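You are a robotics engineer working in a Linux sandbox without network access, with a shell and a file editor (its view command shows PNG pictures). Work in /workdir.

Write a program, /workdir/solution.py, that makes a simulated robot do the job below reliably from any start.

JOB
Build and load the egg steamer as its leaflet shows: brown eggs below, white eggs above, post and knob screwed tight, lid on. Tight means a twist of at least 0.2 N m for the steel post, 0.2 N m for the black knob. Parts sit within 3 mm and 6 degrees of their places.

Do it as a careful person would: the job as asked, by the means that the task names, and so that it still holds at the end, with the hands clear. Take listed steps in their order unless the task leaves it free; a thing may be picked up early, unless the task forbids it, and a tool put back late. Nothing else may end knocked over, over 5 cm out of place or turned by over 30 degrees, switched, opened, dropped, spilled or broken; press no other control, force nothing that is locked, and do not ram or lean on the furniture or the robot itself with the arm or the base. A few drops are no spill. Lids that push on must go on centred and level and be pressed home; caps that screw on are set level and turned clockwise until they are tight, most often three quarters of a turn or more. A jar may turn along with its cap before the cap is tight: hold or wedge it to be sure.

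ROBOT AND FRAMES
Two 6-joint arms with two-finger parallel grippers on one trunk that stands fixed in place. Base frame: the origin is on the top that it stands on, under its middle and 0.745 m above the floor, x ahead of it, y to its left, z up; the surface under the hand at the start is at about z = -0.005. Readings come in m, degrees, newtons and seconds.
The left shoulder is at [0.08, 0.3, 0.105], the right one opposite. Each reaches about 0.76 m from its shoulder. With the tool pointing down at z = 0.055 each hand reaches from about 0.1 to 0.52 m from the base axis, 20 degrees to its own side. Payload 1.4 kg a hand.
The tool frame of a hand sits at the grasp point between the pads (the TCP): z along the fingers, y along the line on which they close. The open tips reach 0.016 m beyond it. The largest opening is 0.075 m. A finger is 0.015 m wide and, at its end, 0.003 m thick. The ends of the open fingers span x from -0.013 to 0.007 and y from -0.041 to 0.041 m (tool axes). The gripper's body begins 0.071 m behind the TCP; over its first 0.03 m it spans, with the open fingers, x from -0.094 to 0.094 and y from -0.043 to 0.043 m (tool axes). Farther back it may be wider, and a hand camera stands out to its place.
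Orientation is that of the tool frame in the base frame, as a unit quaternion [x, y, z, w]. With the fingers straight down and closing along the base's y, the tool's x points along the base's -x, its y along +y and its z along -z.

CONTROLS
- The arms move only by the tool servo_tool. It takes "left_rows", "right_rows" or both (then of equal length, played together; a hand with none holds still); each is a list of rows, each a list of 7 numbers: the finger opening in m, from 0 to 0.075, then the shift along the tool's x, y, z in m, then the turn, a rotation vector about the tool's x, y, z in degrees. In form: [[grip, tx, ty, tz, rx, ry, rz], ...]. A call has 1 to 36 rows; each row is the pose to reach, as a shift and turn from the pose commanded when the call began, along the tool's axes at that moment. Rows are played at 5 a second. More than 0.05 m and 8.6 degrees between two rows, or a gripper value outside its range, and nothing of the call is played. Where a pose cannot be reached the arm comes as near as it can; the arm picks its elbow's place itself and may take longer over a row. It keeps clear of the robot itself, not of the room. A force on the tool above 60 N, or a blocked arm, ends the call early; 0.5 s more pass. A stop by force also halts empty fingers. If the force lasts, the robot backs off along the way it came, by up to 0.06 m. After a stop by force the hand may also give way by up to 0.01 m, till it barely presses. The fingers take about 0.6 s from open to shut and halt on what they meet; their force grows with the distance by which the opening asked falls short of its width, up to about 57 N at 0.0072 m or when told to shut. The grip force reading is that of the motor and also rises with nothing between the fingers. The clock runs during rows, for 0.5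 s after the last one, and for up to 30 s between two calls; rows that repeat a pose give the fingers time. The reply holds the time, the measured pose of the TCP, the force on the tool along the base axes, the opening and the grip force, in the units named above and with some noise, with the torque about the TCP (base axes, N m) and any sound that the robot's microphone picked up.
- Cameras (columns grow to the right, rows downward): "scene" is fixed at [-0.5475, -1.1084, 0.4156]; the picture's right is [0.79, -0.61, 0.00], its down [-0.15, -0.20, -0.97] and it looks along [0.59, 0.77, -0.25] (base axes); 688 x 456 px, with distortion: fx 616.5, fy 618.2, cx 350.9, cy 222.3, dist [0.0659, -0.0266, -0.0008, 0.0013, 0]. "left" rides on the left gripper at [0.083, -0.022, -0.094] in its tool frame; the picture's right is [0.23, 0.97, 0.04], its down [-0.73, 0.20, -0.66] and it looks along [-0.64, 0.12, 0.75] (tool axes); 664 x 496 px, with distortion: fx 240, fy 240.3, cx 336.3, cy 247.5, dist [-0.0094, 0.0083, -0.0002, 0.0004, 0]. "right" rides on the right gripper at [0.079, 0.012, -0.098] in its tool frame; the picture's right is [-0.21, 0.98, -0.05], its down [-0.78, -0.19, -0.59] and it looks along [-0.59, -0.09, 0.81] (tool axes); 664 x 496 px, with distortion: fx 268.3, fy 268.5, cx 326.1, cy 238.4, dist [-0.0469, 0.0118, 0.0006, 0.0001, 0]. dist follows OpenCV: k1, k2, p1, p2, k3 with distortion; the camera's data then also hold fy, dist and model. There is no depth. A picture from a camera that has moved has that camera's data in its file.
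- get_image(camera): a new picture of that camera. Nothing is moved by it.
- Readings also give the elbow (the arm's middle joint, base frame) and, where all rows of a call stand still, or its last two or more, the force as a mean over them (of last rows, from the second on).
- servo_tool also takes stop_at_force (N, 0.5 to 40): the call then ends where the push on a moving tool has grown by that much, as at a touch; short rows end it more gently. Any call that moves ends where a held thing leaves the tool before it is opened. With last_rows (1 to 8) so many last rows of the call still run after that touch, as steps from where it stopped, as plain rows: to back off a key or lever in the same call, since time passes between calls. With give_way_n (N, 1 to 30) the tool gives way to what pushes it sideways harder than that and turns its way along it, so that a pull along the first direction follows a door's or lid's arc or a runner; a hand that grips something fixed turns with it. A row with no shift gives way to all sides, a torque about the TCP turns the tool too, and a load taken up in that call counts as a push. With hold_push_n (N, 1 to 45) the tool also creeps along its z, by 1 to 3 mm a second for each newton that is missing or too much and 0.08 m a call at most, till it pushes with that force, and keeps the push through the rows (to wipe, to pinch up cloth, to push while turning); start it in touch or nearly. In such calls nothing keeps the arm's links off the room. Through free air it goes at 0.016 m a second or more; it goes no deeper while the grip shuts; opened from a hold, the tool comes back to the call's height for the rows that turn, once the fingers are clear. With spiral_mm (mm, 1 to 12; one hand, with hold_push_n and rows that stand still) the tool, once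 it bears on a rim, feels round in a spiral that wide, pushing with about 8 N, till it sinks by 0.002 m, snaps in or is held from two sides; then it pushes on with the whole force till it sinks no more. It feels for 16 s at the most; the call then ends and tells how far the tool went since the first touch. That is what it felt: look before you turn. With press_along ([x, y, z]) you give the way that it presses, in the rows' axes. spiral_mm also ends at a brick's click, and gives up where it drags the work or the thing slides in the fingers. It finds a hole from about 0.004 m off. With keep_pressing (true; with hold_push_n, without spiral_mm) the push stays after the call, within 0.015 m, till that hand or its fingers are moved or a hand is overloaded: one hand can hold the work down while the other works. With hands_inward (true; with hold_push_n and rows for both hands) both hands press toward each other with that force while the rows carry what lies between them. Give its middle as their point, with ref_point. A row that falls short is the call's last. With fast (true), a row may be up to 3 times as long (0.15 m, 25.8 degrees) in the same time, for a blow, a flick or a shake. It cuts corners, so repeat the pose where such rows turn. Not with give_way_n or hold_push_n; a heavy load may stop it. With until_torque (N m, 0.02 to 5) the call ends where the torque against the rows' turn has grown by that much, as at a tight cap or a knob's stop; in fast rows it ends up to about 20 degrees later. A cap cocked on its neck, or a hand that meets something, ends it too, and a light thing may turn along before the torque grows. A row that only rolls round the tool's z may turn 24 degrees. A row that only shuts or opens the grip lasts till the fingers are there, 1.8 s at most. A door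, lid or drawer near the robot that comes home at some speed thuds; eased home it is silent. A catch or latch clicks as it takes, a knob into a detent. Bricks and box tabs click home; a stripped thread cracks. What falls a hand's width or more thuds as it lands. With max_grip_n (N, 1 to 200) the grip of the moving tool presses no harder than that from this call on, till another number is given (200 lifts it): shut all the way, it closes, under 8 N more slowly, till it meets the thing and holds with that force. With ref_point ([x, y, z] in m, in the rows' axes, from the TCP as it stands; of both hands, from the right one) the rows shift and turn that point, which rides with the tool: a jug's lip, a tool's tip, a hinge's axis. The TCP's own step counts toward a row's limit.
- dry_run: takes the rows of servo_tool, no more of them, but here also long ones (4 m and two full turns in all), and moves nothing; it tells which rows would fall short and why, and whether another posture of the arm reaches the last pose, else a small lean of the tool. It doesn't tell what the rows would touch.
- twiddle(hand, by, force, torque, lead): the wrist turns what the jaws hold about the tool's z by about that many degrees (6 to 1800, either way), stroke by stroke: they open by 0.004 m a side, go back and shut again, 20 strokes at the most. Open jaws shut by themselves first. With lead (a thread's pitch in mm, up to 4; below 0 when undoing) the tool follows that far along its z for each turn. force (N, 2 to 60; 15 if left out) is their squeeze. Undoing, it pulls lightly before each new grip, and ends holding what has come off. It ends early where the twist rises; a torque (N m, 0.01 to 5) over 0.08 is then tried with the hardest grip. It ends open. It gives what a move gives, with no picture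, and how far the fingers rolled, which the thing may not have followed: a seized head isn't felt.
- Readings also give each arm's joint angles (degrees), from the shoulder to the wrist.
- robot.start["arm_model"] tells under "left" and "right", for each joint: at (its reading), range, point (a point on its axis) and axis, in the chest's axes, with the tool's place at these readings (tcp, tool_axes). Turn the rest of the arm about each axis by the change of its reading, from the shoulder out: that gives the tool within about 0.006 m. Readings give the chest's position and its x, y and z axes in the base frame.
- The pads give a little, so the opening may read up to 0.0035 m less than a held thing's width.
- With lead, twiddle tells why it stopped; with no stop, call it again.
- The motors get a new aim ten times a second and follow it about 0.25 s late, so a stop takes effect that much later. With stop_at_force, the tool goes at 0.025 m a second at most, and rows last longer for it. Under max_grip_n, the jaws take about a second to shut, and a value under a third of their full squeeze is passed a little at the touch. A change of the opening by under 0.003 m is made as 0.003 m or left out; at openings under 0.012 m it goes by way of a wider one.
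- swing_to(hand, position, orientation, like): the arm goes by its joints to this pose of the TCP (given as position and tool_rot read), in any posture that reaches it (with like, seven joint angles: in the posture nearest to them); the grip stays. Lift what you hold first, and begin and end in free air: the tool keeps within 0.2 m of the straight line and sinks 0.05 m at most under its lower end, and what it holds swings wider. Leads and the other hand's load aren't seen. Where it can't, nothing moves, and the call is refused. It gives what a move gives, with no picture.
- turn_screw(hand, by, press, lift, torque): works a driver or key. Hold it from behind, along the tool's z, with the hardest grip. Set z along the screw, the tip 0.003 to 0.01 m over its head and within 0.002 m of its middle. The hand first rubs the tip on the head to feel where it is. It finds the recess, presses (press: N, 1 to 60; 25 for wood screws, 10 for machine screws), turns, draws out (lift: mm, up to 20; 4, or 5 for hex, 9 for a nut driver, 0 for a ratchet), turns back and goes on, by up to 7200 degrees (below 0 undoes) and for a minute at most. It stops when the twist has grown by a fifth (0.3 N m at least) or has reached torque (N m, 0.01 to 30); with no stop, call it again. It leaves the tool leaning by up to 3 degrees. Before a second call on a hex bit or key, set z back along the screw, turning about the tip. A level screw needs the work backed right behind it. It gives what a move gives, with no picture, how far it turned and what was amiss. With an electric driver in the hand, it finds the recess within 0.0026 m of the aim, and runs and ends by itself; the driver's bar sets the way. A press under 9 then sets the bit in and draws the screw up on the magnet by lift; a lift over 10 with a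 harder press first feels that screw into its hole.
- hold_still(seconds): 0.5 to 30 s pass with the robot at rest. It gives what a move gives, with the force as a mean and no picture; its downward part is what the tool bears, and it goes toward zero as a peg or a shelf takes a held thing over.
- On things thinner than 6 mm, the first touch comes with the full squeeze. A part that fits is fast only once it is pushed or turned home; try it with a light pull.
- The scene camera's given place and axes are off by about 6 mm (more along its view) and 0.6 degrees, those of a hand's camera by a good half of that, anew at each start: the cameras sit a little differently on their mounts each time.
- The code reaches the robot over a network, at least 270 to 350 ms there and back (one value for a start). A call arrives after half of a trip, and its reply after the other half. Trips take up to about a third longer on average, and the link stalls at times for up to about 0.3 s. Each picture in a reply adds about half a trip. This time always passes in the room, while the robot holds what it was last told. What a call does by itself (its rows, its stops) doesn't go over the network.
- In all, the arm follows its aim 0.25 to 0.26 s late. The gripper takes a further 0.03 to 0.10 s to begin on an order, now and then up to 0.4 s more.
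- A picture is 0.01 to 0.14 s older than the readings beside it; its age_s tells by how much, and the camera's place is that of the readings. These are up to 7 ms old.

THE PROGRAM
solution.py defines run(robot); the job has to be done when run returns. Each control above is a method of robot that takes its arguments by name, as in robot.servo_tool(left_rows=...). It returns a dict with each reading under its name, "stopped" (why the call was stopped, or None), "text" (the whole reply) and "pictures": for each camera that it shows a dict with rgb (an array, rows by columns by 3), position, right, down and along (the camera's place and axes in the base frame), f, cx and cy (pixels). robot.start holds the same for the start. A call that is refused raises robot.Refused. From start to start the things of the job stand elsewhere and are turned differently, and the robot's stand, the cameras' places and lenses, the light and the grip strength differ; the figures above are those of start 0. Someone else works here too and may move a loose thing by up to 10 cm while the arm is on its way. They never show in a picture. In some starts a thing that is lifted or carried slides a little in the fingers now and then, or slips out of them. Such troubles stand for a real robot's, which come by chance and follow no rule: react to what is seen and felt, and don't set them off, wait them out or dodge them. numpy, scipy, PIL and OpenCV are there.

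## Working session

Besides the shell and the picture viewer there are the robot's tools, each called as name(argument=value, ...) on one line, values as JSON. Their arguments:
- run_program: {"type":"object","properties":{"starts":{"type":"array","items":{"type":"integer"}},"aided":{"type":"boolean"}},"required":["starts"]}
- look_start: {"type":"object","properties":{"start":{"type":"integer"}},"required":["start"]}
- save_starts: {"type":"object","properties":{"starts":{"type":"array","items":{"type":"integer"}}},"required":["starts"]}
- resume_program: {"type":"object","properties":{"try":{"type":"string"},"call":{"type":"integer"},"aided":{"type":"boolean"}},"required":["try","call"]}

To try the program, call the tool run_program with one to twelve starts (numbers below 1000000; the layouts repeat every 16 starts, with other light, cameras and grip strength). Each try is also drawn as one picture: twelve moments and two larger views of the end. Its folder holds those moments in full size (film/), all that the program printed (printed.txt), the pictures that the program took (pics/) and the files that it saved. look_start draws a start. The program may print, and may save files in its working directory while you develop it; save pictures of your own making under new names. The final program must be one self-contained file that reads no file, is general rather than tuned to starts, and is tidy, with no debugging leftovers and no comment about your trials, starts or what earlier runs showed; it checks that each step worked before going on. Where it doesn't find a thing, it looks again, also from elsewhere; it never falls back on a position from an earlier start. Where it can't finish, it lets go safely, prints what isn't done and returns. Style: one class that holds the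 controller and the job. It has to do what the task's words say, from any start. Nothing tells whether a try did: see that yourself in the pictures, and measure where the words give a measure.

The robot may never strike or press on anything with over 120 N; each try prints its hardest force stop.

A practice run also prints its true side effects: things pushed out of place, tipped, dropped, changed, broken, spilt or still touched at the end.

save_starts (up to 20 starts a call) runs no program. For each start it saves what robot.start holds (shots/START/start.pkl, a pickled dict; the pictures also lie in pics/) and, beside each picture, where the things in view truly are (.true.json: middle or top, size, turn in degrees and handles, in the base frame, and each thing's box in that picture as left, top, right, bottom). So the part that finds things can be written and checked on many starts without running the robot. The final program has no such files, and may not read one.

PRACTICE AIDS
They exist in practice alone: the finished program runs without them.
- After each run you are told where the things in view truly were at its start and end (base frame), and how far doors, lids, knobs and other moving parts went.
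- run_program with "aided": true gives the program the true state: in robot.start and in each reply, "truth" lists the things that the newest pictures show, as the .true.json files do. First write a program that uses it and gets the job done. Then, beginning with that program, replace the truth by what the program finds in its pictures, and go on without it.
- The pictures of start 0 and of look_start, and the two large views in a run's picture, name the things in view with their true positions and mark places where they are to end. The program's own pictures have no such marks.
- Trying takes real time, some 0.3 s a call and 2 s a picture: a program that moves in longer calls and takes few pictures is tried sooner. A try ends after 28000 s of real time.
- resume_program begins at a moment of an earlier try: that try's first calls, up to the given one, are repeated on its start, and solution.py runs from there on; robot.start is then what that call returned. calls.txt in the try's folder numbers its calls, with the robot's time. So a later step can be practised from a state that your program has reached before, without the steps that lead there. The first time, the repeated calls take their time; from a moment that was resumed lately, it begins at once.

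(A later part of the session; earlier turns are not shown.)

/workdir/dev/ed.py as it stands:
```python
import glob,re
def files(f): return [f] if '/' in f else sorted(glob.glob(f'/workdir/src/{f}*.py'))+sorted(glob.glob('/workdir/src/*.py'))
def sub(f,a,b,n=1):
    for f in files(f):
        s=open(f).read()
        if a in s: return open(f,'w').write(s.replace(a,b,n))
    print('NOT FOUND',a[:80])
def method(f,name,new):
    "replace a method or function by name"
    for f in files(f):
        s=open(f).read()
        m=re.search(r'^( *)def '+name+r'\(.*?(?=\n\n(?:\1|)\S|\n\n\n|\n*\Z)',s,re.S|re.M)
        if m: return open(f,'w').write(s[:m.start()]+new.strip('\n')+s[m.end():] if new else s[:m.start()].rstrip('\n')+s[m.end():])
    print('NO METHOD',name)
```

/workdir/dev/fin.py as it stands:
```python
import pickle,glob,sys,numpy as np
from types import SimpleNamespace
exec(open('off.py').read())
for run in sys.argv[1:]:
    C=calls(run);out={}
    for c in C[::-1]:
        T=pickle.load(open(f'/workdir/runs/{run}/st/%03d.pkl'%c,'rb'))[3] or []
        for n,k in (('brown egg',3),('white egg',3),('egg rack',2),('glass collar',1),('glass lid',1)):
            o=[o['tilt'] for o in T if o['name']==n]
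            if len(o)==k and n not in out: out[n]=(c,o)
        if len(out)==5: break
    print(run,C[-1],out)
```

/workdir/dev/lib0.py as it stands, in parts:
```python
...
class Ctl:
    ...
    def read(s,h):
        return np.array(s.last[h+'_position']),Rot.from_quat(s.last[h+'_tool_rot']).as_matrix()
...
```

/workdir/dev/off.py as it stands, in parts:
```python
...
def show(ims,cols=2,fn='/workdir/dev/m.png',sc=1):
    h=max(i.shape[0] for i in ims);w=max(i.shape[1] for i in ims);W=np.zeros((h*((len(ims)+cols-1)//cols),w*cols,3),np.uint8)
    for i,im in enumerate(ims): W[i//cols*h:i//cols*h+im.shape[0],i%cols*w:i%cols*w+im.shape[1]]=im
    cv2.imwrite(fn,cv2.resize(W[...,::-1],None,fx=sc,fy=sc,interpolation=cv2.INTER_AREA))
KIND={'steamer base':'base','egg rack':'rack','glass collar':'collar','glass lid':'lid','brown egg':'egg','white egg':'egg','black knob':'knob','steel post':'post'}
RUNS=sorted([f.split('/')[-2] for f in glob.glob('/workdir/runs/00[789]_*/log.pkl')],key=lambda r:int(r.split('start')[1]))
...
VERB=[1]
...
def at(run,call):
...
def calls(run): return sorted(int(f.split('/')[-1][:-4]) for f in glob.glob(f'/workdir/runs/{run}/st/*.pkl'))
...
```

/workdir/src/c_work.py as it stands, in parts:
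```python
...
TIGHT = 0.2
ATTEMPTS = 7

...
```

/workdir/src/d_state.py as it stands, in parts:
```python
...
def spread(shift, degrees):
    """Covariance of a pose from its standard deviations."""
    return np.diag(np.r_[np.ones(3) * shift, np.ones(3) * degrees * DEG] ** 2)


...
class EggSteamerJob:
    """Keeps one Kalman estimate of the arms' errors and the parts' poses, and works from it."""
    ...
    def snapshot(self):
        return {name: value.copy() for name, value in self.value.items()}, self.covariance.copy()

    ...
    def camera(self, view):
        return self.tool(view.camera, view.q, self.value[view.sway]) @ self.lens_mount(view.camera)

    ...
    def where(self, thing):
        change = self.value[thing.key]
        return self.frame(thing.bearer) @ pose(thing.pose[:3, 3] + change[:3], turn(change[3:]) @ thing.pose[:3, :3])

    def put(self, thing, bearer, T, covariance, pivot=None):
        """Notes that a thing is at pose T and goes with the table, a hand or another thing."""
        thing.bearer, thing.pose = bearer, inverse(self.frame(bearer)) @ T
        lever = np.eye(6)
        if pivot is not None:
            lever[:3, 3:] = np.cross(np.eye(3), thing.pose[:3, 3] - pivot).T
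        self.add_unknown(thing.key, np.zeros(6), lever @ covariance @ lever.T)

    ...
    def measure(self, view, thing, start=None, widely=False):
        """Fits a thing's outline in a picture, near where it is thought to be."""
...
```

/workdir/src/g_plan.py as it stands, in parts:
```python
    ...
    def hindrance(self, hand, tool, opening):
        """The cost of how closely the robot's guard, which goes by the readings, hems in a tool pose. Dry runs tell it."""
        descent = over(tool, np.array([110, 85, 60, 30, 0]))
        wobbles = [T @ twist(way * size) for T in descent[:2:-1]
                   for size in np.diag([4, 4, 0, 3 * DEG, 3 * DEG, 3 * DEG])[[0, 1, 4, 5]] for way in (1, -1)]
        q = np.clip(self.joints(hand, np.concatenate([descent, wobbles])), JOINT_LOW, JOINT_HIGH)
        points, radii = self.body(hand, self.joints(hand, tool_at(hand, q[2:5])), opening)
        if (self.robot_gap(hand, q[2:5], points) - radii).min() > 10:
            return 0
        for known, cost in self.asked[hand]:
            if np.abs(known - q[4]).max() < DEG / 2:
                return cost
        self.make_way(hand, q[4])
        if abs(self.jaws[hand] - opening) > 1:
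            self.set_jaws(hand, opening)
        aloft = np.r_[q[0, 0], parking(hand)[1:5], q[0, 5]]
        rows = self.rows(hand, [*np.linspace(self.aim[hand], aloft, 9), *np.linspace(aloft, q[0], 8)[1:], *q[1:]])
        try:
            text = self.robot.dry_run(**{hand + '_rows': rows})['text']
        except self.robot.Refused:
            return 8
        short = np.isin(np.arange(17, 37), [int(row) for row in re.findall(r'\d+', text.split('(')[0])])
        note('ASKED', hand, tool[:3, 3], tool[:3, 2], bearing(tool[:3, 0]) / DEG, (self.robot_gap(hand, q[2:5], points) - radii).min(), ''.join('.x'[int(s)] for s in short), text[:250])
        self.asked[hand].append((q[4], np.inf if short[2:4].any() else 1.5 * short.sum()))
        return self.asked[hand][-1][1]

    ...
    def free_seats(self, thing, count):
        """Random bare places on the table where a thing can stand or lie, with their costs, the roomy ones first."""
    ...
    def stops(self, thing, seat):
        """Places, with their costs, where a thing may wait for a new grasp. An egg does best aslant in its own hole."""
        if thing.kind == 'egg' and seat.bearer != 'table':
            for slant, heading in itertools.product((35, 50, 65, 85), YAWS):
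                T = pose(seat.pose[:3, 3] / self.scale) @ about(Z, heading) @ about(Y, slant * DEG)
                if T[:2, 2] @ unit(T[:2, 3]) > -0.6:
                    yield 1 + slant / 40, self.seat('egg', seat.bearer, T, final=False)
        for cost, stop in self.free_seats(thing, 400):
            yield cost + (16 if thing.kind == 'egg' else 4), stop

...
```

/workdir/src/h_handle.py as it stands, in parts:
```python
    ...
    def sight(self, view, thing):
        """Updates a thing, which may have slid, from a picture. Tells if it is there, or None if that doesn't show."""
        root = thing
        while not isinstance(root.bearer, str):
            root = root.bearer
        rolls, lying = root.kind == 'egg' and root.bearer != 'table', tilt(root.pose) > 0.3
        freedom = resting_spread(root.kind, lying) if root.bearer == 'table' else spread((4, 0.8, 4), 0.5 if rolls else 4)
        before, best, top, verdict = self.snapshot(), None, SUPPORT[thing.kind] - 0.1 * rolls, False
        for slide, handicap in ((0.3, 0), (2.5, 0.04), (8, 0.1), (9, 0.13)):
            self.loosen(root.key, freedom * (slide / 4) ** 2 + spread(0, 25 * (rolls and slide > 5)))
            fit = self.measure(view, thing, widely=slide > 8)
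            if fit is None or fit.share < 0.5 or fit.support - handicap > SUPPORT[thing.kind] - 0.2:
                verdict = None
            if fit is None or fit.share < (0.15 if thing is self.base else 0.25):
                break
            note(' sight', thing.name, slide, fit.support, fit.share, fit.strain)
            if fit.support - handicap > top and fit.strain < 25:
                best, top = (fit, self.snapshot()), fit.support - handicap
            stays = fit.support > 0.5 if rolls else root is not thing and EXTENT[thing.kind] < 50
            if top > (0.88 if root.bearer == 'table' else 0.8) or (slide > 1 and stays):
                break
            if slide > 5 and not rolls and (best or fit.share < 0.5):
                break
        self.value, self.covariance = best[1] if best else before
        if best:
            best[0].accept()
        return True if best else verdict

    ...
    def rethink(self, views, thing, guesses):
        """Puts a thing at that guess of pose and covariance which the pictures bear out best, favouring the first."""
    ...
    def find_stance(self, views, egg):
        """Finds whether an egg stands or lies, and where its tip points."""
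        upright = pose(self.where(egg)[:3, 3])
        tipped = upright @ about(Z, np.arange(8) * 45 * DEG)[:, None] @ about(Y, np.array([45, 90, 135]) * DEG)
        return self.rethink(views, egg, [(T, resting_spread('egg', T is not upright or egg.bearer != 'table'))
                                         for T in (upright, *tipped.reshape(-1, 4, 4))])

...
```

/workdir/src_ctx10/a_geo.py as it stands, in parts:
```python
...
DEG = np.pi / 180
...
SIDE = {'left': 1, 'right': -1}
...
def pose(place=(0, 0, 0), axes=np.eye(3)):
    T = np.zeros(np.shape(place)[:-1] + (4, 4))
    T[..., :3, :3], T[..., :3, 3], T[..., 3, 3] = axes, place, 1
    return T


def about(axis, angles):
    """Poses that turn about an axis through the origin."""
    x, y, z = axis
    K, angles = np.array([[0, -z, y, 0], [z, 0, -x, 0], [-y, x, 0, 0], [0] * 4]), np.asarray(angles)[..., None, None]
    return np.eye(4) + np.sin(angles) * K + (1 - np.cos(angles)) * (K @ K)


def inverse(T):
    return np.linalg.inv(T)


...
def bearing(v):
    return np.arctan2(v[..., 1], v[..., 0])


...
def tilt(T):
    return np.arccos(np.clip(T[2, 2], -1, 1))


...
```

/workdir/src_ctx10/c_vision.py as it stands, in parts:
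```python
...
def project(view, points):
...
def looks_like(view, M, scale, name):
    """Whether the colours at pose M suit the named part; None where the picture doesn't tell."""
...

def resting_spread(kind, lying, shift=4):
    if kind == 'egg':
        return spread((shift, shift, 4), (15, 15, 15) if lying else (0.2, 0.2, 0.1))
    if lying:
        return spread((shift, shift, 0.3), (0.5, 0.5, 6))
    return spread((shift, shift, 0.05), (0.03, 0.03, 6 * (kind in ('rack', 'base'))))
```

```bash
cd /workdir/dev && export OMP_NUM_THREADS=1 OPENBLAS_NUM_THREADS=1 && cat > eg.py <<'EOF'
exec(open('off.py').read())
run='058_start499'
C=[c for c in calls(run) if 644<c<673 or 820<c<837]
ims=[]
for c in C:
    j,v=at(run,c)
    egg=[t for t in j.things if t.name=='white egg' and t.bearer=='table'][0]
    M=inverse(j.camera(v))@j.where(egg);p=project(v,M[:3,3][None])[0];r=int(45/np.linalg.norm(M[:3,3])*v.focus[0]*1.3)
    im=np.pad(v.picture['rgb'],((300,300),(300,300),(0,0)))[int(p[1])+300-r:int(p[1])+300+r,int(p[0])+300-r:int(p[0])+300+r]
    im=np.ascontiguousarray(cv2.resize(im,(300,300),interpolation=cv2.INTER_CUBIC)[::-1,::-1]);cv2.putText(im,'%d %d'%(c,np.linalg.norm(M[:3,3])),(5,20),0,.6,(255,0,0),2);ims.append(im)
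show(ims,5)
EOF
python3 eg.py
```

```text
(no output)
```

View /workdir/dev/m.png

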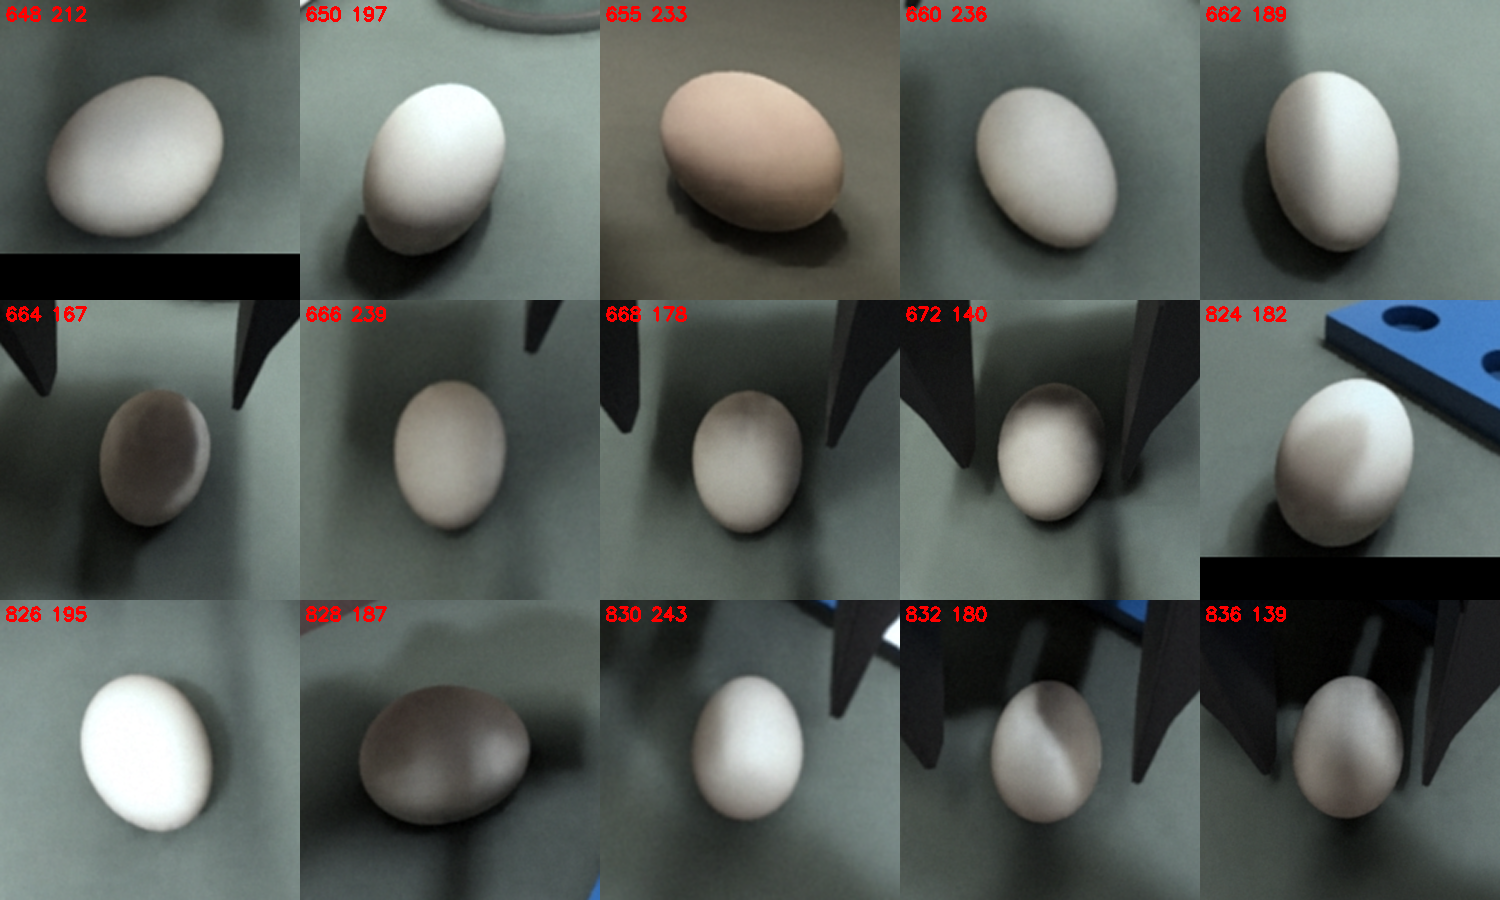

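```bash
cd /workdir/dev && export OMP_NUM_THREADS=1 OPENBLAS_NUM_THREADS=1 && cat > eg2.py <<'EOF'
exec(open('off.py').read())
run='058_start499'
for C,head in (((648,650,655),-9),((824,826,828),-169)):
    V=[at(run,c)[1] for c in C];j,v=at(run,C[-1])
    for v in V: v.cast=j.casts[v.camera]
    egg=[t for t in j.things if t.name=='white egg' and t.bearer=='table'][0]
    print([v.camera for v in V],j.where(egg)[:3,3],bearing(j.where(egg)[:3,2])/DEG,j.table,j.scale,[o for o in v.truth if o['name']=='white egg' and o['tilt']>50])
    P=j.where(egg)[:3,3]
    for h in range(0,360,90):
        b=j.snapshot()
        j.put(egg,'table',pose(P)@about(Z,(h+head)*DEG)@about(Y,95*DEG),resting_spread('egg',True))
        s=''
        for v in V:
            f=j.measure(v,egg)
            if f.support>.7 and f.strain<25: f.accept()
            s+=' | sup %.2f cl %.2f strain %.1f %s'%(f.support,f.closeness,f.strain,looks_like(v,f.pose,f.scale,egg.name))
        T=j.where(egg);print(h+head,s,T[:3,3],'%.0f %.0f'%(bearing(T[:3,2])/DEG,tilt(T)/DEG))
        j.value,j.covariance=b
EOF
python3 eg2.py; sed -n 56,76p ../src/b_shapes.py
```

```text
['left', 'left', 'right'] [473.74  85.89  15.74] 84.0 -5.154537307187916 1.0052588641157392 [{'name': 'white egg', 'centre': [0.475, 0.089, 0.014], 'size': [0.042, 0.042, 0.054], 'yaw': -9.0, 'tilt': 96, 'foot_top_z': [-0.018, 0.046]}]
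-9  | sup 0.58 cl 0.38 strain 5.2 True | sup 0.28 cl 0.18 strain 2.5 True | sup 0.42 cl 0.30 strain 4.9 True [473.74  85.89  15.74] -9 95
81  | sup 0.95 cl 0.78 strain 1.1 True | sup 0.90 cl 0.80 strain 3.1 True | sup 0.90 cl 0.79 strain 1.9 True [474.57  89.82  14.01] 84 98
171  | sup 0.54 cl 0.32 strain 7.2 True | sup 0.35 cl 0.24 strain 1.8 True | sup 0.12 cl 0.07 strain 0.4 True [473.74  85.89  15.74] 171 95
261  | sup 0.75 cl 0.39 strain 3.1 True | sup 0.70 cl 0.44 strain 6.2 True | sup 0.90 cl 0.76 strain 8.5 True [473.05  87.33  15.06] -98 78
['left', 'left', 'left'] [301.89 319.    15.74] -66.0 -5.1504728626796075 1.0054749222546784 [{'name': 'white egg', 'centre': [0.302, 0.318, 0.014], 'size': [0.042, 0.042, 0.054], 'yaw': -169.0, 'tilt': 96, 'foot_top_z': [-0.016, 0.045]}]
-169  | sup 0.32 cl 0.23 strain 3.1 True | sup 0.40 cl 0.27 strain 4.2 True | sup 0.72 cl 0.48 strain 11.3 True [298.7  317.74  18.06] 160 58
-79  | sup 0.93 cl 0.83 strain 0.8 True | sup 1.00 cl 0.83 strain 1.2 True | sup 0.98 cl 0.76 strain 0.7 True [301.49 318.78  15.04] -66 95
11  | sup 0.43 cl 0.25 strain 1.5 True | sup 0.50 cl 0.41 strain 7.0 True | sup 0.93 cl 0.70 strain 15.2 True [301.22 317.86  15.76] -47 109
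101  | sup 0.82 cl 0.66 strain 1.6 True | sup 0.72 cl 0.37 strain 0.7 True | sup 0.60 cl 0.38 strain 1.9 True [301.12 319.81  14.44] 113 83


def egg_reach(cosine):
    """How far an egg reaches from its middle in a direction with this cosine to its axis."""
    return np.polynomial.chebyshev.chebval(cosine, EGG_SUPPORT)


def egg_outline(eye, count=60):
    distance, sight = np.linalg.norm(eye), unit(eye)
    right = unit(np.cross(sight, [0.01, 0.02, 1]))
    around = ring(1, 0, count)[:, :2] @ [right, np.cross(sight, right)]
    normals = around
    for _ in range(3):
        sine = egg_reach(normals[:, 2:]) / max(distance, 40)
        normals = around * np.sqrt(1 - sine ** 2) + sine * sight
    up = normals[:, 2:]
    points = egg_reach(up) * normals + (egg_reach(up + 1e-4) - egg_reach(up)) * 1e4 * (Z - up * normals)
    return np.c_[points, np.cross(normals, sight), np.zeros(count)]


def rack_holes():
```

```bash
cd /workdir/dev && export OMP_NUM_THREADS=1 OPENBLAS_NUM_THREADS=1 && cat > eg3.py <<'EOF'
exec(open('off.py').read())
run='058_start499'
for C,head in (((648,650,655),90),((824,826,828),-45)):
    V=[at(run,c)[1] for c in C];j,v=at(run,C[-1])
    for v in V: v.cast=j.casts[v.camera]
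    egg=[t for t in j.things if t.name=='white egg' and t.bearer=='table'][0]
    P=j.where(egg)[:3,3]
    for order in ((0,1,2),(1,0,2),(2,1,0)):
        b=j.snapshot()
        j.put(egg,'table',pose(P)@about(Z,head*DEG)@about(Y,90*DEG),resting_spread('egg',True))
        s=''
        for i in order:
            v=V[i];f=j.measure(v,egg)
            if f.support>.7 and f.strain<25: f.accept()
            s+=' | sup %.2f cl %.2f strain %.1f %s'%(f.support,f.closeness,f.strain,looks_like(v,f.pose,f.scale,egg.name))
            T=j.where(egg);s+=' %.0f %.0f'%(bearing(T[:3,2])/DEG,tilt(T)/DEG)
        print(order,s,T[:3,3])
        j.value,j.covariance=b
    j.find_stance(V,egg)
EOF
python3 eg3.py
```

```text
(0, 1, 2)  | sup 0.95 cl 0.78 strain 1.6 True 83 100 | sup 0.90 cl 0.81 strain 2.9 True 84 98 | sup 0.90 cl 0.79 strain 1.9 True 84 98 [474.57  89.83  14.02]
(1, 0, 2)  | sup 0.83 cl 0.66 strain 2.8 True 88 70 | sup 0.55 cl 0.40 strain 7.3 True 88 70 | sup 0.42 cl 0.30 strain 2.5 True 88 70 [476.14  84.63  13.32]
(2, 1, 0)  | sup 0.90 cl 0.81 strain 0.8 True 82 97 | sup 0.93 cl 0.83 strain 5.5 True 84 97 | sup 0.95 cl 0.75 strain 1.0 True 84 98 [474.54  89.86  14.06]
rethink white egg [ 0.27 -0.75  0.23 -0.37 -0.56 -0.6   0.46  0.43  0.46 -0.22  0.46 -0.51 -0.56 -0.42  0.23  0.27 -0.69 -0.61 -0.62  0.6   0.5   0.4  -0.5  -0.47  0.45]
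(0, 1, 2)  | sup 0.93 cl 0.83 strain 2.0 True -66 95 | sup 1.00 cl 0.83 strain 1.2 True -65 95 | sup 0.98 cl 0.76 strain 0.7 True -65 95 [301.47 318.79  15.04]
(1, 0, 2)  | sup 1.00 cl 0.86 strain 1.9 True -65 91 | sup 0.90 cl 0.81 strain 2.4 True -65 94 | sup 0.98 cl 0.76 strain 1.0 True -65 95 [301.49 318.79  15.01]
(2, 1, 0)  | sup 0.98 cl 0.80 strain 3.2 True -71 90 | sup 1.00 cl 0.83 strain 2.3 True -65 94 | sup 0.92 cl 0.82 strain 0.1 True -65 95 [301.49 318.71  15.01]
rethink white egg [ 0.28  0.31 -0.5   0.31  0.48  0.24  0.32 -0.49  0.48 -0.57  0.31  0.44 -0.6   0.38  0.4   0.2  -0.63  0.29 -0.63 -0.34  0.79 -0.21 -0.21  0.79 -0.67]
```

```bash
cd /workdir && PYTHONPATH=dev python3 - <<'EOF'
from ed import *
sub('c_v','''def resting_spread(kind, lying, shift=4):
    if kind == 'egg':
        return spread((shift, shift, 4), (15, 15, 15) if lying else (0.2, 0.2, 0.1))''','''def resting_spread(kind, lying, shift=4, tipping=15):
    if kind == 'egg':
        return spread((shift, shift, 4), (tipping, tipping, 15) if lying else (0.2, 0.2, 0.1))''')
sub('h',"freedom = resting_spread(root.kind, lying) if root.bearer == 'table' else spread((4, 0.8, 4), 0.5 if rolls else 4)",
 "freedom = spread((4, 0.8, 4), 0.5 if rolls else 4) if root.bearer in SIDE else resting_spread(root.kind, lying, 4, 2)")
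sub('h','''        tipped = upright @ about(Z, np.arange(8) * 45 * DEG)[:, None] @ about(Y, np.array([45, 90, 135]) * DEG)
        return self.rethink(views, egg, [(T, resting_spread('egg', T is not upright or egg.bearer != 'table'))
                                         for T in (upright, *tipped.reshape(-1, 4, 4))])''','''        tipped = upright @ about(Z, np.arange(0, 360, 40) * DEG)[:, None] @ about(Y, np.arange(30, 180, 22) * DEG)
        return self.rethink(views, egg, [(upright, resting_spread('egg', egg.bearer != 'table')),
                                         *((T, resting_spread('egg', True, tipping=5)) for T in tipped.reshape(-1, 4, 4))])''')
sub('g',"self.free_seats(thing, 400)","self.free_seats(thing, 250)")
EOF
cd dev; export OMP_NUM_THREADS=1 OPENBLAS_NUM_THREADS=1; cat > eg4.py <<'EOF'
exec(open('off.py').read())
VERB[0]=0
new=EggSteamerJob.find_stance
def old(self,views,egg):
    upright = pose(self.where(egg)[:3, 3])
    tipped = upright @ about(Z, np.arange(8) * 45 * DEG)[:, None] @ about(Y, np.array([45, 90, 135]) * DEG)
    return self.rethink(views, egg, [(T, resting_spread('egg', T is not upright or egg.bearer != 'table')) for T in (upright, *tipped.reshape(-1, 4, 4))])
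for f in sorted(glob.glob('/workdir/runs/0[3-5]*/notes.txt'))[::-1]:
    run=f.split('/')[-2];L=open(f).read().splitlines();CC=calls(run)
    looks={int(l.split()[0]) for l in L if ' look ' in l[:12]}
    for l in L:
        if ' rethink ' in l and ' egg [' in l:
            c=int(l.split()[0])
            if c in looks or c not in CC: continue
            name=' '.join(l.split()[2:4]);C=CC[CC.index(c)-2:CC.index(c)+1]
            try:
                V=[at(run,k)[1] for k in C];s=''
                for fn in (old,new):
                    j,v=at(run,c)
                    for w in V: w.cast=j.casts[w.camera]
                    E=[t for t in j.things if t.name==name and tilt(j.where(t))>12*DEG]
                    if not E: break
                    egg=E[0];t0=time.time();m=fn(j,V,egg);T=j.where(egg)
                    s+=' | %.2f head %4.0f tilt %3.0f %.1fs'%(m,bearing(T[:3,2])/DEG,tilt(T)/DEG,time.time()-t0)
                if s:
                    o=min([o for o in v.truth or [] if o['name']==name],key=lambda o:np.linalg.norm(np.multiply(o['centre'],1000)-T[:3,3]),default={'tilt':None})
                    print(run,c,name,egg.bearer=='table',s,'true',o['tilt'],flush=True)
            except Exception as e: pass
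EOF
timeout 560 python3 eg4.py
```

```text
058_start559 947 white egg True  | 0.89 head -125 tilt   0 2.2s | 0.89 head -125 tilt   0 5.0s true 0
058_start543 464 brown egg True  | 0.97 head -107 tilt   0 2.4s | 0.97 head -107 tilt   0 5.7s true 0
058_start499 535 white egg True  | 0.87 head  -99 tilt 114 2.5s | 0.86 head -100 tilt 114 5.8s true 113
058_start499 655 white egg True  | 0.74 head -122 tilt  47 2.3s | 0.89 head   84 tilt  99 5.7s true 96
058_start499 703 white egg False  | 0.62 head  -90 tilt  45 2.7s | 0.66 head   80 tilt 162 6.7s true 166
058_start499 720 white egg False  | 0.66 head   80 tilt 134 2.9s | 0.72 head  117 tilt 166 7.3s true 166
058_start499 750 white egg False  | 0.60 head  119 tilt 142 3.2s | 0.66 head  -98 tilt  51 7.3s true 166
058_start499 774 white egg False  | 0.69 head  118 tilt 155 2.8s | 0.68 head  115 tilt 163 6.6s true 166
058_start499 828 white egg True  | 0.95 head  -66 tilt  95 2.2s | 0.95 head  -66 tilt  95 5.5s true 96
058_start499 868 white egg False  | 0.70 head  -41 tilt  35 3.1s | 0.71 head  -40 tilt  35 7.3s true 34
055_start523 337 brown egg True  | 0.96 head  -61 tilt  91 2.2s | 0.96 head  -61 tilt  91 5.5s true 91
055_start499 537 white egg True  | 0.76 head -100 tilt 115 2.6s | 0.78 head  -99 tilt 115 6.1s true 113
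055_start499 659 white egg True  | 0.62 head  -61 tilt 155 2.3s | 0.86 head   66 tilt  96 6.0s true 96
055_start499 730 white egg False  | 0.56 head  -56 tilt  27 3.2s | 0.58 head  -60 tilt  27 7.6s true 25
054_start504 349 brown egg True  | 0.93 head   42 tilt  96 2.6s | 0.97 head   41 tilt  98 5.5s true 96
054_start504 356 brown egg True  | 0.94 head   41 tilt  98 2.6s | 0.94 head   41 tilt  98 6.5s true 96
054_start504 449 brown egg False  | 0.81 head -128 tilt  40 3.1s | 0.80 head -128 tilt  39 7.3s true 40
054_start504 736 white egg True  | 0.90 head  -79 tilt  89 3.3s | 0.90 head  -79 tilt  91 7.4s true 93
054_start504 839 white egg False  | 0.64 head    8 tilt  50 3.2s | 0.70 head    8 tilt  47 8.2s true 58
054_start504 882 white egg False  | 0.70 head   -0 tilt  55 3.5s | 0.70 head   -0 tilt  55 8.1s true 55
054_start504 918 white egg False  | 0.48 head    9 tilt  23 2.9s | 0.48 head    9 tilt  23 7.0s true 36
054_start499 724 white egg True  | 0.74 head -104 tilt 122 3.0s | 0.77 head -100 tilt 115 6.8s true 113
054_start499 836 white egg True  | 0.89 head   17 tilt  97 3.0s | 0.89 head   17 tilt  97 7.1s true 96
053_start403 690 white egg True  | 0.89 head   99 tilt  40 2.5s | 0.90 head   98 tilt  39 6.4s true 43
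053_start403 757 white egg False  | 0.49 head  168 tilt  88 3.0s | 0.56 head  157 tilt  85 7.2s true 87
053_start403 793 white egg True  | 0.75 head   68 tilt  98 2.4s | 0.75 head   68 tilt  97 5.4s true 96
051_start409 277 brown egg True  | 0.97 head  -47 tilt  83 2.6s | 0.96 head  -48 tilt  83 6.0s true 84
051_start403 690 white egg True  | 0.81 head  101 tilt  40 2.4s | 0.82 head   98 tilt  41 5.9s true 43
051_start403 754 white egg True  | 0.87 head   99 tilt  41 2.7s | 0.89 head   99 tilt  40 6.6s true 43
051_start403 870 white egg True  | 0.85 head  100 tilt  39 2.7s | 0.85 head  100 tilt  39 6.7s true 43
051_start403 933 white egg True  | 0.85 head   99 tilt  44 2.8s | 0.84 head   99 tilt  42 6.9s true 43
043_start110 313 brown egg True  | 0.74 head -111 tilt   0 2.2s | 0.74 head -111 tilt   0 5.3s true 0
038_start104 266 brown egg True  | 0.96 head   10 tilt 112 2.5s | 0.95 head   11 tilt 112 5.9s true 111
038_start104 362 brown egg True  | 0.84 head  -97 tilt  95 2.6s | 0.95 head  -97 tilt  95 6.0s true 96
038_start104 745 white egg True  | 0.89 head  -80 tilt 111 3.2s | 0.90 head  -80 tilt 111 7.1s true 111
038_start104 850 white egg False  | 0.68 head  -16 tilt  51 2.8s | 0.65 head  -16 tilt  51 6.9s true 53
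038_start104 885 white egg False  | 0.48 head  -19 tilt  41 3.0s | 0.66 head  -16 tilt  35 7.2s true 39
038_start103 317 brown egg True  | 0.96 head  107 tilt 102 2.9s | 0.96 head  107 tilt 103 6.0s true 102
038_start103 397 brown egg False  | 0.72 head -129 tilt  63 2.6s | 0.57 head -131 tilt  60 6.2s true 64
038_start103 436 brown egg False  | 0.63 head -142 tilt  29 2.6s | 0.63 head -142 tilt  29 6.1s true 35
038_start101 329 brown egg True  | 0.94 head  135 tilt   0 2.5s | 0.94 head  135 tilt   0 5.8s true 0
```

```bash
cd /workdir && PYTHONPATH=dev python3 - <<'EOF'
from ed import *
sub('g',"for T in descent[:2:-1]","for T in descent[:1:-1]")
sub('g',"[*np.linspace(self.aim[hand], aloft, 9), *np.linspace(aloft, q[0], 8)[1:], *q[1:]]","[*np.linspace(self.aim[hand], aloft, 6)[1:], *np.linspace(aloft, q[0], 4)[1:], *q[1:]]")
sub('g',"np.isin(np.arange(17, 37),","np.isin(np.arange(9, 37),")
sub('g',"np.inf if short[2:4].any() else 1.5 * short.sum()","np.inf if short[2:4].any() else 1.2 * short.sum()")
sub('c_w',"ATTEMPTS = 7","ATTEMPTS = 9")
EOF
sed -i '/^ATTEMPTS=5/d' dev/x4.py; sed -n 52,80p src/g_plan.py | cut -c1-150; ./build.sh dev/x4.py
```

```text
        x, y, z = np.moveaxis(points, -1, 0)
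        feet = box_gap(np.abs(x - 62) - 38, np.abs(np.abs(y) - 300) - 111, z - 66) - 3
        fence = 130 + max([410] + [SIDE[hand] * self.middle(thing)[1] for thing in self.things])
        return np.minimum(np.minimum(gaps, feet) - self.caution, fence - SIDE[hand] * y)

    def hindrance(self, hand, tool, opening):
        """The cost of how closely the robot's guard, which goes by the readings, hems in a tool pose. Dry runs tell it."""
        descent = over(tool, np.array([110, 85, 60, 30, 0]))
        wobbles = [T @ twist(way * size) for T in descent[:1:-1]
                   for size in np.diag([4, 4, 0, 3 * DEG, 3 * DEG, 3 * DEG])[[0, 1, 4, 5]] for way in (1, -1)]
        q = np.clip(self.joints(hand, np.concatenate([descent, wobbles])), JOINT_LOW, JOINT_HIGH)
        points, radii = self.body(hand, self.joints(hand, tool_at(hand, q[2:5])), opening)
        if (self.robot_gap(hand, q[2:5], points) - radii).min() > 10:
            return 0
        for known, cost in self.asked[hand]:
            if np.abs(known - q[4]).max() < DEG / 2:
                return cost
        self.make_way(hand, q[4])
        if abs(self.jaws[hand] - opening) > 1:
            self.set_jaws(hand, opening)
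        aloft = np.r_[q[0, 0], parking(hand)[1:5], q[0, 5]]
        rows = self.rows(hand, [*np.linspace(self.aim[hand], aloft, 6)[1:], *np.linspace(aloft, q[0], 4)[1:], *q[1:]])
        try:
            text = self.robot.dry_run(**{hand + '_rows': rows})['text']
        except self.robot.Refused:
            return 8
        short = np.isin(np.arange(9, 37), [int(row) for row in re.findall(r'\d+', text.split('(')[0])])
        note('ASKED', hand, tool[:3, 3], tool[:3, 2], bearing(tool[:3, 0]) / DEG, (self.robot_gap(hand, q[2:5], points) - radii).min(), ''.join('.x'[i
        self.asked[hand].append((q[4], np.inf if short[2:4].any() else 1.2 * short.sum()))
2273 solution.py
```

run_program(starts=[527,575,515,520,519,521], aided=true)

```text
start 527: the program ran to its end; ended at 1835 s after 907 calls; force stops 0; side effects: none; picture: runs/059_start527/film.png
truly, at the start (base frame, m): steamer base middle [0.302, 0.018, 0.022], turned -100.0 degrees; egg rack middle [0.21, -0.15, 0.0], turned -5.0 degrees; glass collar middle [0.434, -0.16, 0.032], turned -174.0 degrees; egg rack middle [0.517, 0.375, 0.0], turned 160.0 degrees; glass lid middle [0.464, 0.033, 0.033], turned 87.0 degrees; brown egg middle [0.145, 0.119, 0.02], turned -137.0 degrees; brown egg middle [0.121, 0.221, 0.02], turned 169.0 degrees; brown egg middle [0.026, 0.174, 0.02], turned 146.0 degrees; white egg middle [0.431, 0.191, 0.02], turned 167.0 degrees; white egg middle [0.166, 0.025, 0.02], turned 148.0 degrees; white egg middle [0.151, 0.343, 0.02], turned 96.0 degrees; steel post middle [0.31, -0.323, 0.002], turned 135.0 degrees; black knob middle [0.191, -0.244, 0.005], turned 131.0 degrees; egg holder middle [0.289, 0.293, 0.0], turned -96.0 degrees; purple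 topping pot middle [0.324, -0.494, 0.017], turned 75.0 degrees; red topping pot middle [0.216, -0.517, 0.017], turned 86.0 degrees
truly, at the end (base frame, m): steamer base middle [0.303, 0.025, 0.022], turned -127.0 degrees; egg rack middle [0.303, 0.026, 0.104], turned 52.0 degrees; glass collar middle [0.303, 0.025, 0.065], turned -134.0 degrees; egg rack middle [0.303, 0.025, 0.034], turned 63.0 degrees; glass lid middle [0.302, 0.024, 0.139], turned 86.0 degrees; white egg middle [0.334, 0.002, 0.117], turned 156.0 degrees; white egg middle [0.309, 0.064, 0.117], turned 102.0 degrees; white egg middle [0.268, 0.011, 0.117], turned -136.0 degrees; steel post middle [0.303, 0.025, 0.082], turned -56.0 degrees; black knob middle [0.303, 0.025, 0.125], turned 35.0 degrees; yellow topping pot middle [0.192, -0.396, 0.017], turned 124.0 degrees; red topping pot middle [0.216, -0.517, 0.017], turned 86.0 degrees; green topping pot middle [0.214, -0.619, 0.017], turned 59.0 degrees; blue topping pot middle [0.281, -0.573, 0.017], turned 64.0 degrees; purple topping pot middle [0.324, -0.494, 0.017], turned 75.0 degrees; egg holder middle [0.289, 0.293, 0.0], turned -96.0 degrees

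start 575: the program ran to its end; ended at 1987 s after 1015 calls; force stops 0; side effects: none; picture: runs/059_start575/film.png
truly, at the start (base frame, m): steamer base middle [0.302, 0.018, 0.022], turned -100.0 degrees; egg rack middle [0.21, -0.15, 0.0], turned -5.0 degrees; glass collar middle [0.434, -0.16, 0.032], turned -174.0 degrees; egg rack middle [0.517, 0.375, 0.0], turned 160.0 degrees; glass lid middle [0.464, 0.033, 0.033], turned 87.0 degrees; brown egg middle [0.145, 0.119, 0.02], turned -137.0 degrees; brown egg middle [0.121, 0.221, 0.02], turned 169.0 degrees; brown egg middle [0.026, 0.174, 0.02], turned 146.0 degrees; white egg middle [0.431, 0.191, 0.02], turned 167.0 degrees; white egg middle [0.166, 0.025, 0.02], turned 148.0 degrees; white egg middle [0.151, 0.343, 0.02], turned 96.0 degrees; steel post middle [0.31, -0.323, 0.002], turned 135.0 degrees; black knob middle [0.191, -0.244, 0.005], turned 131.0 degrees; egg holder middle [0.289, 0.293, 0.0], turned -96.0 degrees; purple topping pot middle [0.324, -0.494, 0.017], turned 75.0 degrees; red topping pot middle [0.216, -0.517, 0.017], turned 86.0 degrees
truly, at the end (base frame, m): steamer base middle [0.303, 0.018, 0.022], turned -100.0 degrees; egg rack middle [0.304, 0.017, 0.104], turned 71.0 degrees; glass collar middle [0.303, 0.018, 0.065], turned -146.0 degrees; egg rack middle [0.302, 0.018, 0.034], turned 80.0 degrees; glass lid middle [0.303, 0.018, 0.139], turned 91.0 degrees; brown egg middle [0.277, -0.012, 0.047], turned 104.0 degrees; white egg middle [0.34, 0.005, 0.117], turned 172.0 degrees; white egg middle [0.297, 0.055, 0.117], turned 149.0 degrees; white egg middle [0.275, -0.008, 0.117], turned -138.0 degrees; black knob middle [0.303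, 0.018, 0.125], turned 21.0 degrees; yellow topping pot middle [0.192, -0.396, 0.017], turned 124.0 degrees; red topping pot middle [0.216, -0.517, 0.017], turned 86.0 degrees; green topping pot middle [0.214, -0.619, 0.017], turned 59.0 degrees; blue topping pot middle [0.281, -0.573, 0.017], turned 64.0 degrees; purple topping pot middle [0.324, -0.494, 0.017], turned 75.0 degrees; egg holder middle [0.289, 0.293, 0.0], turned -96.0 degrees

start 515: the program ran to its end; ended at 2026 s after 847 calls; force stops 0; side effects: none; picture: runs/059_start515/film.png
truly, at the start (base frame, m): steamer base middle [0.212, -0.042, 0.022], turned -42.0 degrees; egg rack middle [0.25, -0.307, 0.001], turned -88.0 degrees; glass collar middle [0.459, -0.336, 0.032], turned 69.0 degrees; egg rack middle [0.484, 0.066, 0.001], turned 16.0 degrees; glass lid middle [0.45, -0.113, 0.033], turned -178.0 degrees; brown egg middle [0.325, 0.311, 0.021], turned 76.0 degrees; brown egg middle [0.485, 0.223, 0.021], turned -109.0 degrees; brown egg middle [0.345, 0.081, 0.027], turned 18.0 degrees; white egg middle [0.122, -0.272, 0.015], turned -178.0 degrees; white egg middle [0.196, 0.147, 0.021], turned 179.0 degrees; white egg middle [0.278, 0.086, 0.027], turned 158.0 degrees; steel post middle [0.262, -0.465, 0.003], turned -53.0 degrees; black knob middle [0.203, -0.163, 0.006], turned 110.0 degrees; egg holder middle [0.316, 0.151, 0.002], turned -94.0 degrees; purple topping pot middle [0.294, -0.563, 0.019], turned 125.0 degrees; yellow topping pot middle [0.208, -0.511, 0.019], turned 35.0 degrees
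truly, at the end (base frame, m): steamer base middle [0.212, -0.042, 0.022], turned -43.0 degrees; egg rack middle [0.212, -0.043, 0.034], turned 16.0 degrees; glass collar middle [0.211, -0.041, 0.063], turned 134.0 degrees; egg rack middle [0.212, -0.042, 0.101], turned 0.0 degrees; glass lid middle [0.211, -0.041, 0.134], turned -149.0 degrees; brown egg middle [0.177, -0.034, 0.047], turned 0.0 degrees; brown egg middle [0.238, -0.017, 0.047], turned -167.0 degrees; white egg middle [0.244, -0.023, 0.114], turned 168.0 degrees; white egg middle [0.18, -0.024, 0.114], turned -146.0 degrees; white egg middle [0.212, -0.079, 0.114], turned 85.0 degrees; steel post middle [0.212, -0.042, 0.08], turned 103.0 degrees; black knob middle [0.212, -0.042, 0.121], turned -149.0 degrees; yellow topping pot middle [0.208, -0.511, 0.019], turned 35.0 degrees; purple topping pot middle [0.294, -0.563, 0.019], turned 125.0 degrees; red topping pot middle [0.212, -0.674, 0.019], turned 58.0 degrees; green topping pot middle [0.219, -0.721, 0.019], turned 87.0 degrees

start 520: the program ran to its end; ended at 3970 s after 1241 calls; force stops 0; side effects: steamer brown egg broken; picture: runs/059_start520/film.png
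truly, at the start (base frame, m): steamer base middle [0.234, -0.109, 0.028], turned -11.0 degrees; egg rack middle [0.211, -0.343, 0.007], turned -93.0 degrees; glass collar middle [0.413, -0.12, 0.037], turned 97.0 degrees; egg rack middle [0.505, 0.151, 0.007], turned -86.0 degrees; glass lid middle [0.37, -0.345, 0.038], turned -122.0 degrees; brown egg middle [0.354, 0.361, 0.02], turned -18.0 degrees; brown egg middle [0.082, 0.076, 0.026], turned 3.0 degrees; brown egg middle [0.22, 0.407, 0.02], turned 52.0 degrees; white egg middle [0.462, 0.028, 0.026], turned -114.0 degrees; white egg middle [0.355, -0.042, 0.02], turned 144.0 degrees; white egg middle [0.13, 0.187, 0.026], turned 11.0 degrees; steel post middle [0.265, -0.486, 0.008], turned -37.0 degrees; black knob middle [0.091, -0.485, 0.011], turned -176.0 degrees; egg holder middle [0.309, 0.136, 0.007], turned -108.0 degrees; egg steamer leaflet middle [0.638, -0.183, 0.142], turned -101.0 degrees; purple topping pot middle [0.21, -0.587, 0.024], turned 103.0 degrees
truly, at the end (base frame, m): steamer base middle [0.233, -0.105, 0.028], turned -34.0 degrees; egg rack middle [0.232, -0.105, 0.039], turned -35.0 degrees; glass collar middle [0.413, -0.12, 0.037], turned 97.0 degrees; egg rack middle [0.505, 0.151, 0.007], turned -86.0 degrees; glass lid middle [0.37, -0.345, 0.038], turned -122.0 degrees; brown egg middle [-6.655, 10.063, -60.741], turned 38.0 degrees; white egg middle [0.462, 0.028, 0.026], turned -114.0 degrees; white egg middle [0.355, -0.042, 0.02], turned 144.0 degrees; white egg middle [0.13, 0.187, 0.026], turned 11.0 degrees; black knob middle [0.091, -0.485, 0.011], turned -176.0 degrees; yellow topping pot middle [0.096, -0.549, 0.024], turned 46.0 degrees; purple topping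 pot middle [0.21, -0.587, 0.024], turned 103.0 degrees; red topping pot middle [0.071, -0.623, 0.024], turned 61.0 degrees; blue topping pot middle [0.153, -0.685, 0.024], turned 99.0 degrees; green topping pot middle [0.024, -0.714, 0.024], turned 139.0 degrees; bamboo turntable middle [0.291, -0.723, 0.016], turned -89.0 degrees
Trouble: the left hand was stopped: stopped in row 7 (left hand): the held thing left the tool; the commanded pose is now the measured one
Trouble: no brown egg is to be seen
Trouble: no brown egg is to be seen
Trouble: no brown egg is to be seen
Trouble: no brown egg is to be seen
Trouble: no brown egg is to be seen
Trouble: no brown egg is to be seen
Trouble: no brown egg is to be seen
Trouble: no brown egg is to be seen
FAILED a brown egg

start 519: the program ran to its end; ended at 1649 s after 731 calls; force stops 0; side effects: none; picture: runs/059_start519/film.png
truly, at the start (base frame, m): steamer base middle [0.302, 0.025, 0.026], turned -68.0 degrees; egg rack middle [0.227, -0.244, 0.005], turned -88.0 degrees; glass collar middle [0.478, -0.044, 0.035], turned -73.0 degrees; egg rack middle [0.391, 0.25, 0.005], turned -78.0 degrees; glass lid middle [0.472, -0.238, 0.036], turned 95.0 degrees; brown egg middle [0.169, -0.008, 0.024], turned -80.0 degrees; brown egg middle [0.307, 0.38, 0.024], turned -73.0 degrees; brown egg middle [0.1, 0.001, 0.024], turned -144.0 degrees; white egg middle [0.142, 0.388, 0.024], turned -133.0 degrees; white egg middle [0.488, 0.307, 0.024], turned 115.0 degrees; white egg middle [0.478, 0.07, 0.024], turned 73.0 degrees; steel post middle [0.206, -0.112, 0.007], turned -38.0 degrees; black knob middle [0.377, -0.403, 0.01], turned -154.0 degrees; yellow topping pot middle [0.365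, -0.461, 0.023], turned 114.0 degrees; egg holder middle [0.233, 0.236, 0.006], turned 106.0 degrees; purple topping pot middle [0.492, -0.458, 0.023], turned 151.0 degrees
truly, at the end (base frame, m): steamer base middle [0.303, 0.026, 0.026], turned -69.0 degrees; egg rack middle [0.303, 0.026, 0.102], turned -19.0 degrees; glass collar middle [0.302, 0.026, 0.065], turned -84.0 degrees; egg rack middle [0.302, 0.025, 0.037], turned -129.0 degrees; glass lid middle [0.303, 0.026, 0.133], turned 144.0 degrees; brown egg middle [0.297, -0.01, 0.049], turned -71.0 degrees; brown egg middle [0.275, 0.047, 0.049], turned -130.0 degrees; brown egg middle [0.335, 0.038, 0.049], turned -118.0 degrees; white egg middle [0.291, -0.007, 0.114], turned 129.0 degrees; white egg middle [0.28, 0.053, 0.114], turned 75.0 degrees; white egg middle [0.338, 0.033, 0.114], turned 131.0 degrees; steel post middle [0.303, 0.026, 0.081], turned 32.0 degrees; black knob middle [0.303, 0.026, 0.121], turned 97.0 degrees; red topping pot middle [0.323, -0.541, 0.023], turned 157.0 degrees; egg holder middle [0.233, 0.236, 0.006], turned 106.0 degrees; yellow topping pot middle [0.365, -0.461, 0.023], turned 114.0 degrees

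start 521: the program ran to its end; ended at 1984 s after 834 calls; force stops 0; side effects: none; picture: runs/059_start521/film.png
truly, at the start (base frame, m): steamer base middle [0.209, 0.04, 0.03], turned -12.0 degrees; egg rack middle [0.144, -0.14, 0.007], turned 126.0 degrees; glass collar middle [0.444, -0.209, 0.04], turned -78.0 degrees; egg rack middle [0.422, 0.285, 0.007], turned -72.0 degrees; glass lid middle [0.404, 0.096, 0.042], turned -146.0 degrees; brown egg middle [0.247, 0.509, 0.028], turned 22.0 degrees; brown egg middle [0.226, 0.189, 0.028], turned 3.0 degrees; brown egg middle [0.37, 0.48, 0.028], turned 52.0 degrees; white egg middle [0.036, 0.166, 0.028], turned 109.0 degrees; white egg middle [0.251, 0.263, 0.036], turned -32.0 degrees; steel post middle [0.206, -0.259, 0.009], turned -15.0 degrees; black knob middle [0.487, -0.046, 0.012], turned 174.0 degrees; bamboo turntable middle [0.44, -0.404, 0.016], turned -22.0 degrees; egg holder middle [0.234, 0.345, 0.007], turned -105.0 degrees; egg steamer leaflet middle [0.606, 0.161, 0.123], turned -90.0 degrees
truly, at the end (base frame, m): steamer base middle [0.213, 0.042, 0.03], turned -25.0 degrees; egg rack middle [0.213, 0.041, 0.043], turned 154.0 degrees; glass collar middle [0.212, 0.042, 0.076], turned -1.0 degrees; egg rack middle [0.212, 0.041, 0.117], turned 146.0 degrees; glass lid middle [0.211, 0.041, 0.154], turned -138.0 degrees; brown egg middle [0.235, 0.008, 0.057], turned -95.0 degrees; brown egg middle [0.231, 0.078, 0.057], turned -159.0 degrees; brown egg middle [0.173, 0.038, 0.057], turned -56.0 degrees; white egg middle [0.171, 0.045, 0.131], turned 19.0 degrees; white egg middle [0.235, 0.075, 0.131], turned -100.0 degrees; white egg middle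 [0.23, 0.005, 0.131], turned -117.0 degrees; steel post middle [0.213, 0.042, 0.094], turned 19.0 degrees; black knob middle [0.213, 0.042, 0.14], turned -153.0 degrees; red topping pot middle [0.202, -0.476, 0.023], turned 103.0 degrees; purple topping pot middle [0.263, -0.444, 0.023], turned 54.0 degrees; egg holder middle [0.234, 0.345, 0.007], turned -105.0 degrees
Trouble: the left hand was stopped: stopped in row 1 (left hand): the held thing left the tool; the commanded pose is now the measured one
```

```bash
cd /workdir/dev && python3 fin.py 059_start527 059_start575 059_start515 059_start519 059_start521; cd ..; grep -h "PICK brown\|TROUBLE\|STOPPED\|STEP a brown" runs/059_start520/notes.txt | cut -c1-200 | head; c=$(grep -h "TROUBLE" runs/059_start520/notes.txt | head -1 | cut -d' ' -f1); awk -v c=$c '$1>=c-9 && $1<=c+6' runs/059_start520/notes.txt | grep -v "EXTRA dry\|ASKED" | cut -c1-200 | head -60; grep -h "left the tool" runs/*/notes.txt | grep TROUBLE | wc -l
```

```text
059_start527 902 {'brown egg': (902, [0, 0, 1]), 'white egg': (902, [1, 1, 1]), 'egg rack': (902, [0, 0]), 'glass collar': (902, [0]), 'glass lid': (902, [0])}
059_start575 1010 {'brown egg': (1010, [1, 2, 0]), 'white egg': (1010, [0, 1, 2]), 'egg rack': (1010, [0, 0]), 'glass collar': (1010, [0]), 'glass lid': (1010, [0])}
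059_start515 842 {'brown egg': (842, [0, 1, 0]), 'white egg': (842, [0, 1, 0]), 'egg rack': (842, [0, 0]), 'glass collar': (842, [0]), 'glass lid': (842, [0])}
059_start519 726 {'brown egg': (726, [0, 0, 0]), 'white egg': (726, [1, 1, 0]), 'egg rack': (726, [0, 0]), 'glass collar': (726, [0]), 'glass lid': (726, [0])}
059_start521 829 {'brown egg': (829, [6, 1, 1]), 'white egg': (829, [2, 2, 2]), 'egg rack': (829, [0, 0]), 'glass collar': (829, [0]), 'glass lid': (829, [0])}
272 STEP a brown egg 561.30 17:18:21 MB 320 cpu 77.96
293 PICK brown egg right 0.07 lean 8.00 
327 STEP a brown egg 709.00 17:20:45 MB 320 cpu 109.16
327 PICK brown egg left 2.97 lean 90.00 
364 PICK brown egg right 0.33 lean 16.00 
394 STEP a brown egg 866.70 17:23:13 MB 320 cpu 127.99
401 PICK brown egg left 16.92 lean 111.74 RELAY
416 STOPPED [ 22.78 -29.15 132.47  53.96 -16.67 -45.03] [-60.85 -32.37 100.81  85.96  -0.22  -0.65]
418 TROUBLE the left hand was stopped: stopped in row 7 (left hand): the held thing left the tool; the commanded pose is now the measured one 
516 TROUBLE no brown egg is to be seen 
409 approach [ 0.08 -0.16  0.21] dq [-0.21  0.19 -0.16  0.21 -0.21 -0.27] sag [-0.15  0.4  -0.22 -0.04 -0.38 -0.15] F [0.7, 1.5, 1.7]
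410  sight brown egg 0.30 0.98 1.00 2.55
410 look left [True]
410   est brown egg [217.35 404.69  19.17] z0 19.2 tilt 97.1 true ([220.0, 407.0, 20.0], 96, 52.0, [-13.0, 52.0])
411 approach [-0.61  0.06  0.47] dq [-0.03  0.17 -0.23  0.36 -0.14  0.07] sag [ 0.03  0.25 -0.08 -0.21 -0.2   0.09] F [-0.8, 1.6, 1.1]
411 before [216.36 401.88  26.01]
412 touch 49.70 6.70 [ 0.11  0.76 -1.5 ]
413 squeeze 49.50 14.80 [ 0.21  0.77 -1.5 ]
413 gripped 49.50 48.20 14.80
414 glide [-0.5   0.23 -1.62] dq [ 0.15 -0.07  0.41 -0.41  0.04  0.17] F [-0.3, 1.1, -3.2]
415  sight brown egg 0.30 0.97 0.67 3.50
415 look left [True]
415   est brown egg [216.45 405.26  65.39] z0 65.4 tilt 97.1 true ([219.0, 407.0, 65.0], 96, 51.0, [33.0, 98.0])
415 path 0 2067.80 True True
416 EXTRA servo_tool {'stopped': 'stopped in row 7 (left hand): the held thing left the tool; the commanded pose is now the measured one', 'heard': 'crash', 'stopped in row 7 (left hand)': 'the held t
416 STOPPED [ 22.78 -29.15 132.47  53.96 -16.67 -45.03] [-60.85 -32.37 100.81  85.96  -0.22  -0.65]
418 TROUBLE the left hand was stopped: stopped in row 7 (left hand): the held thing left the tool; the commanded pose is now the measured one 
420 path 0 133.37 True True
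421 RELOCATE brown egg [222.57 408.17  -2.09] 0
421 path 0 183.65 True True
423 path 11 302.27 True True
13
```

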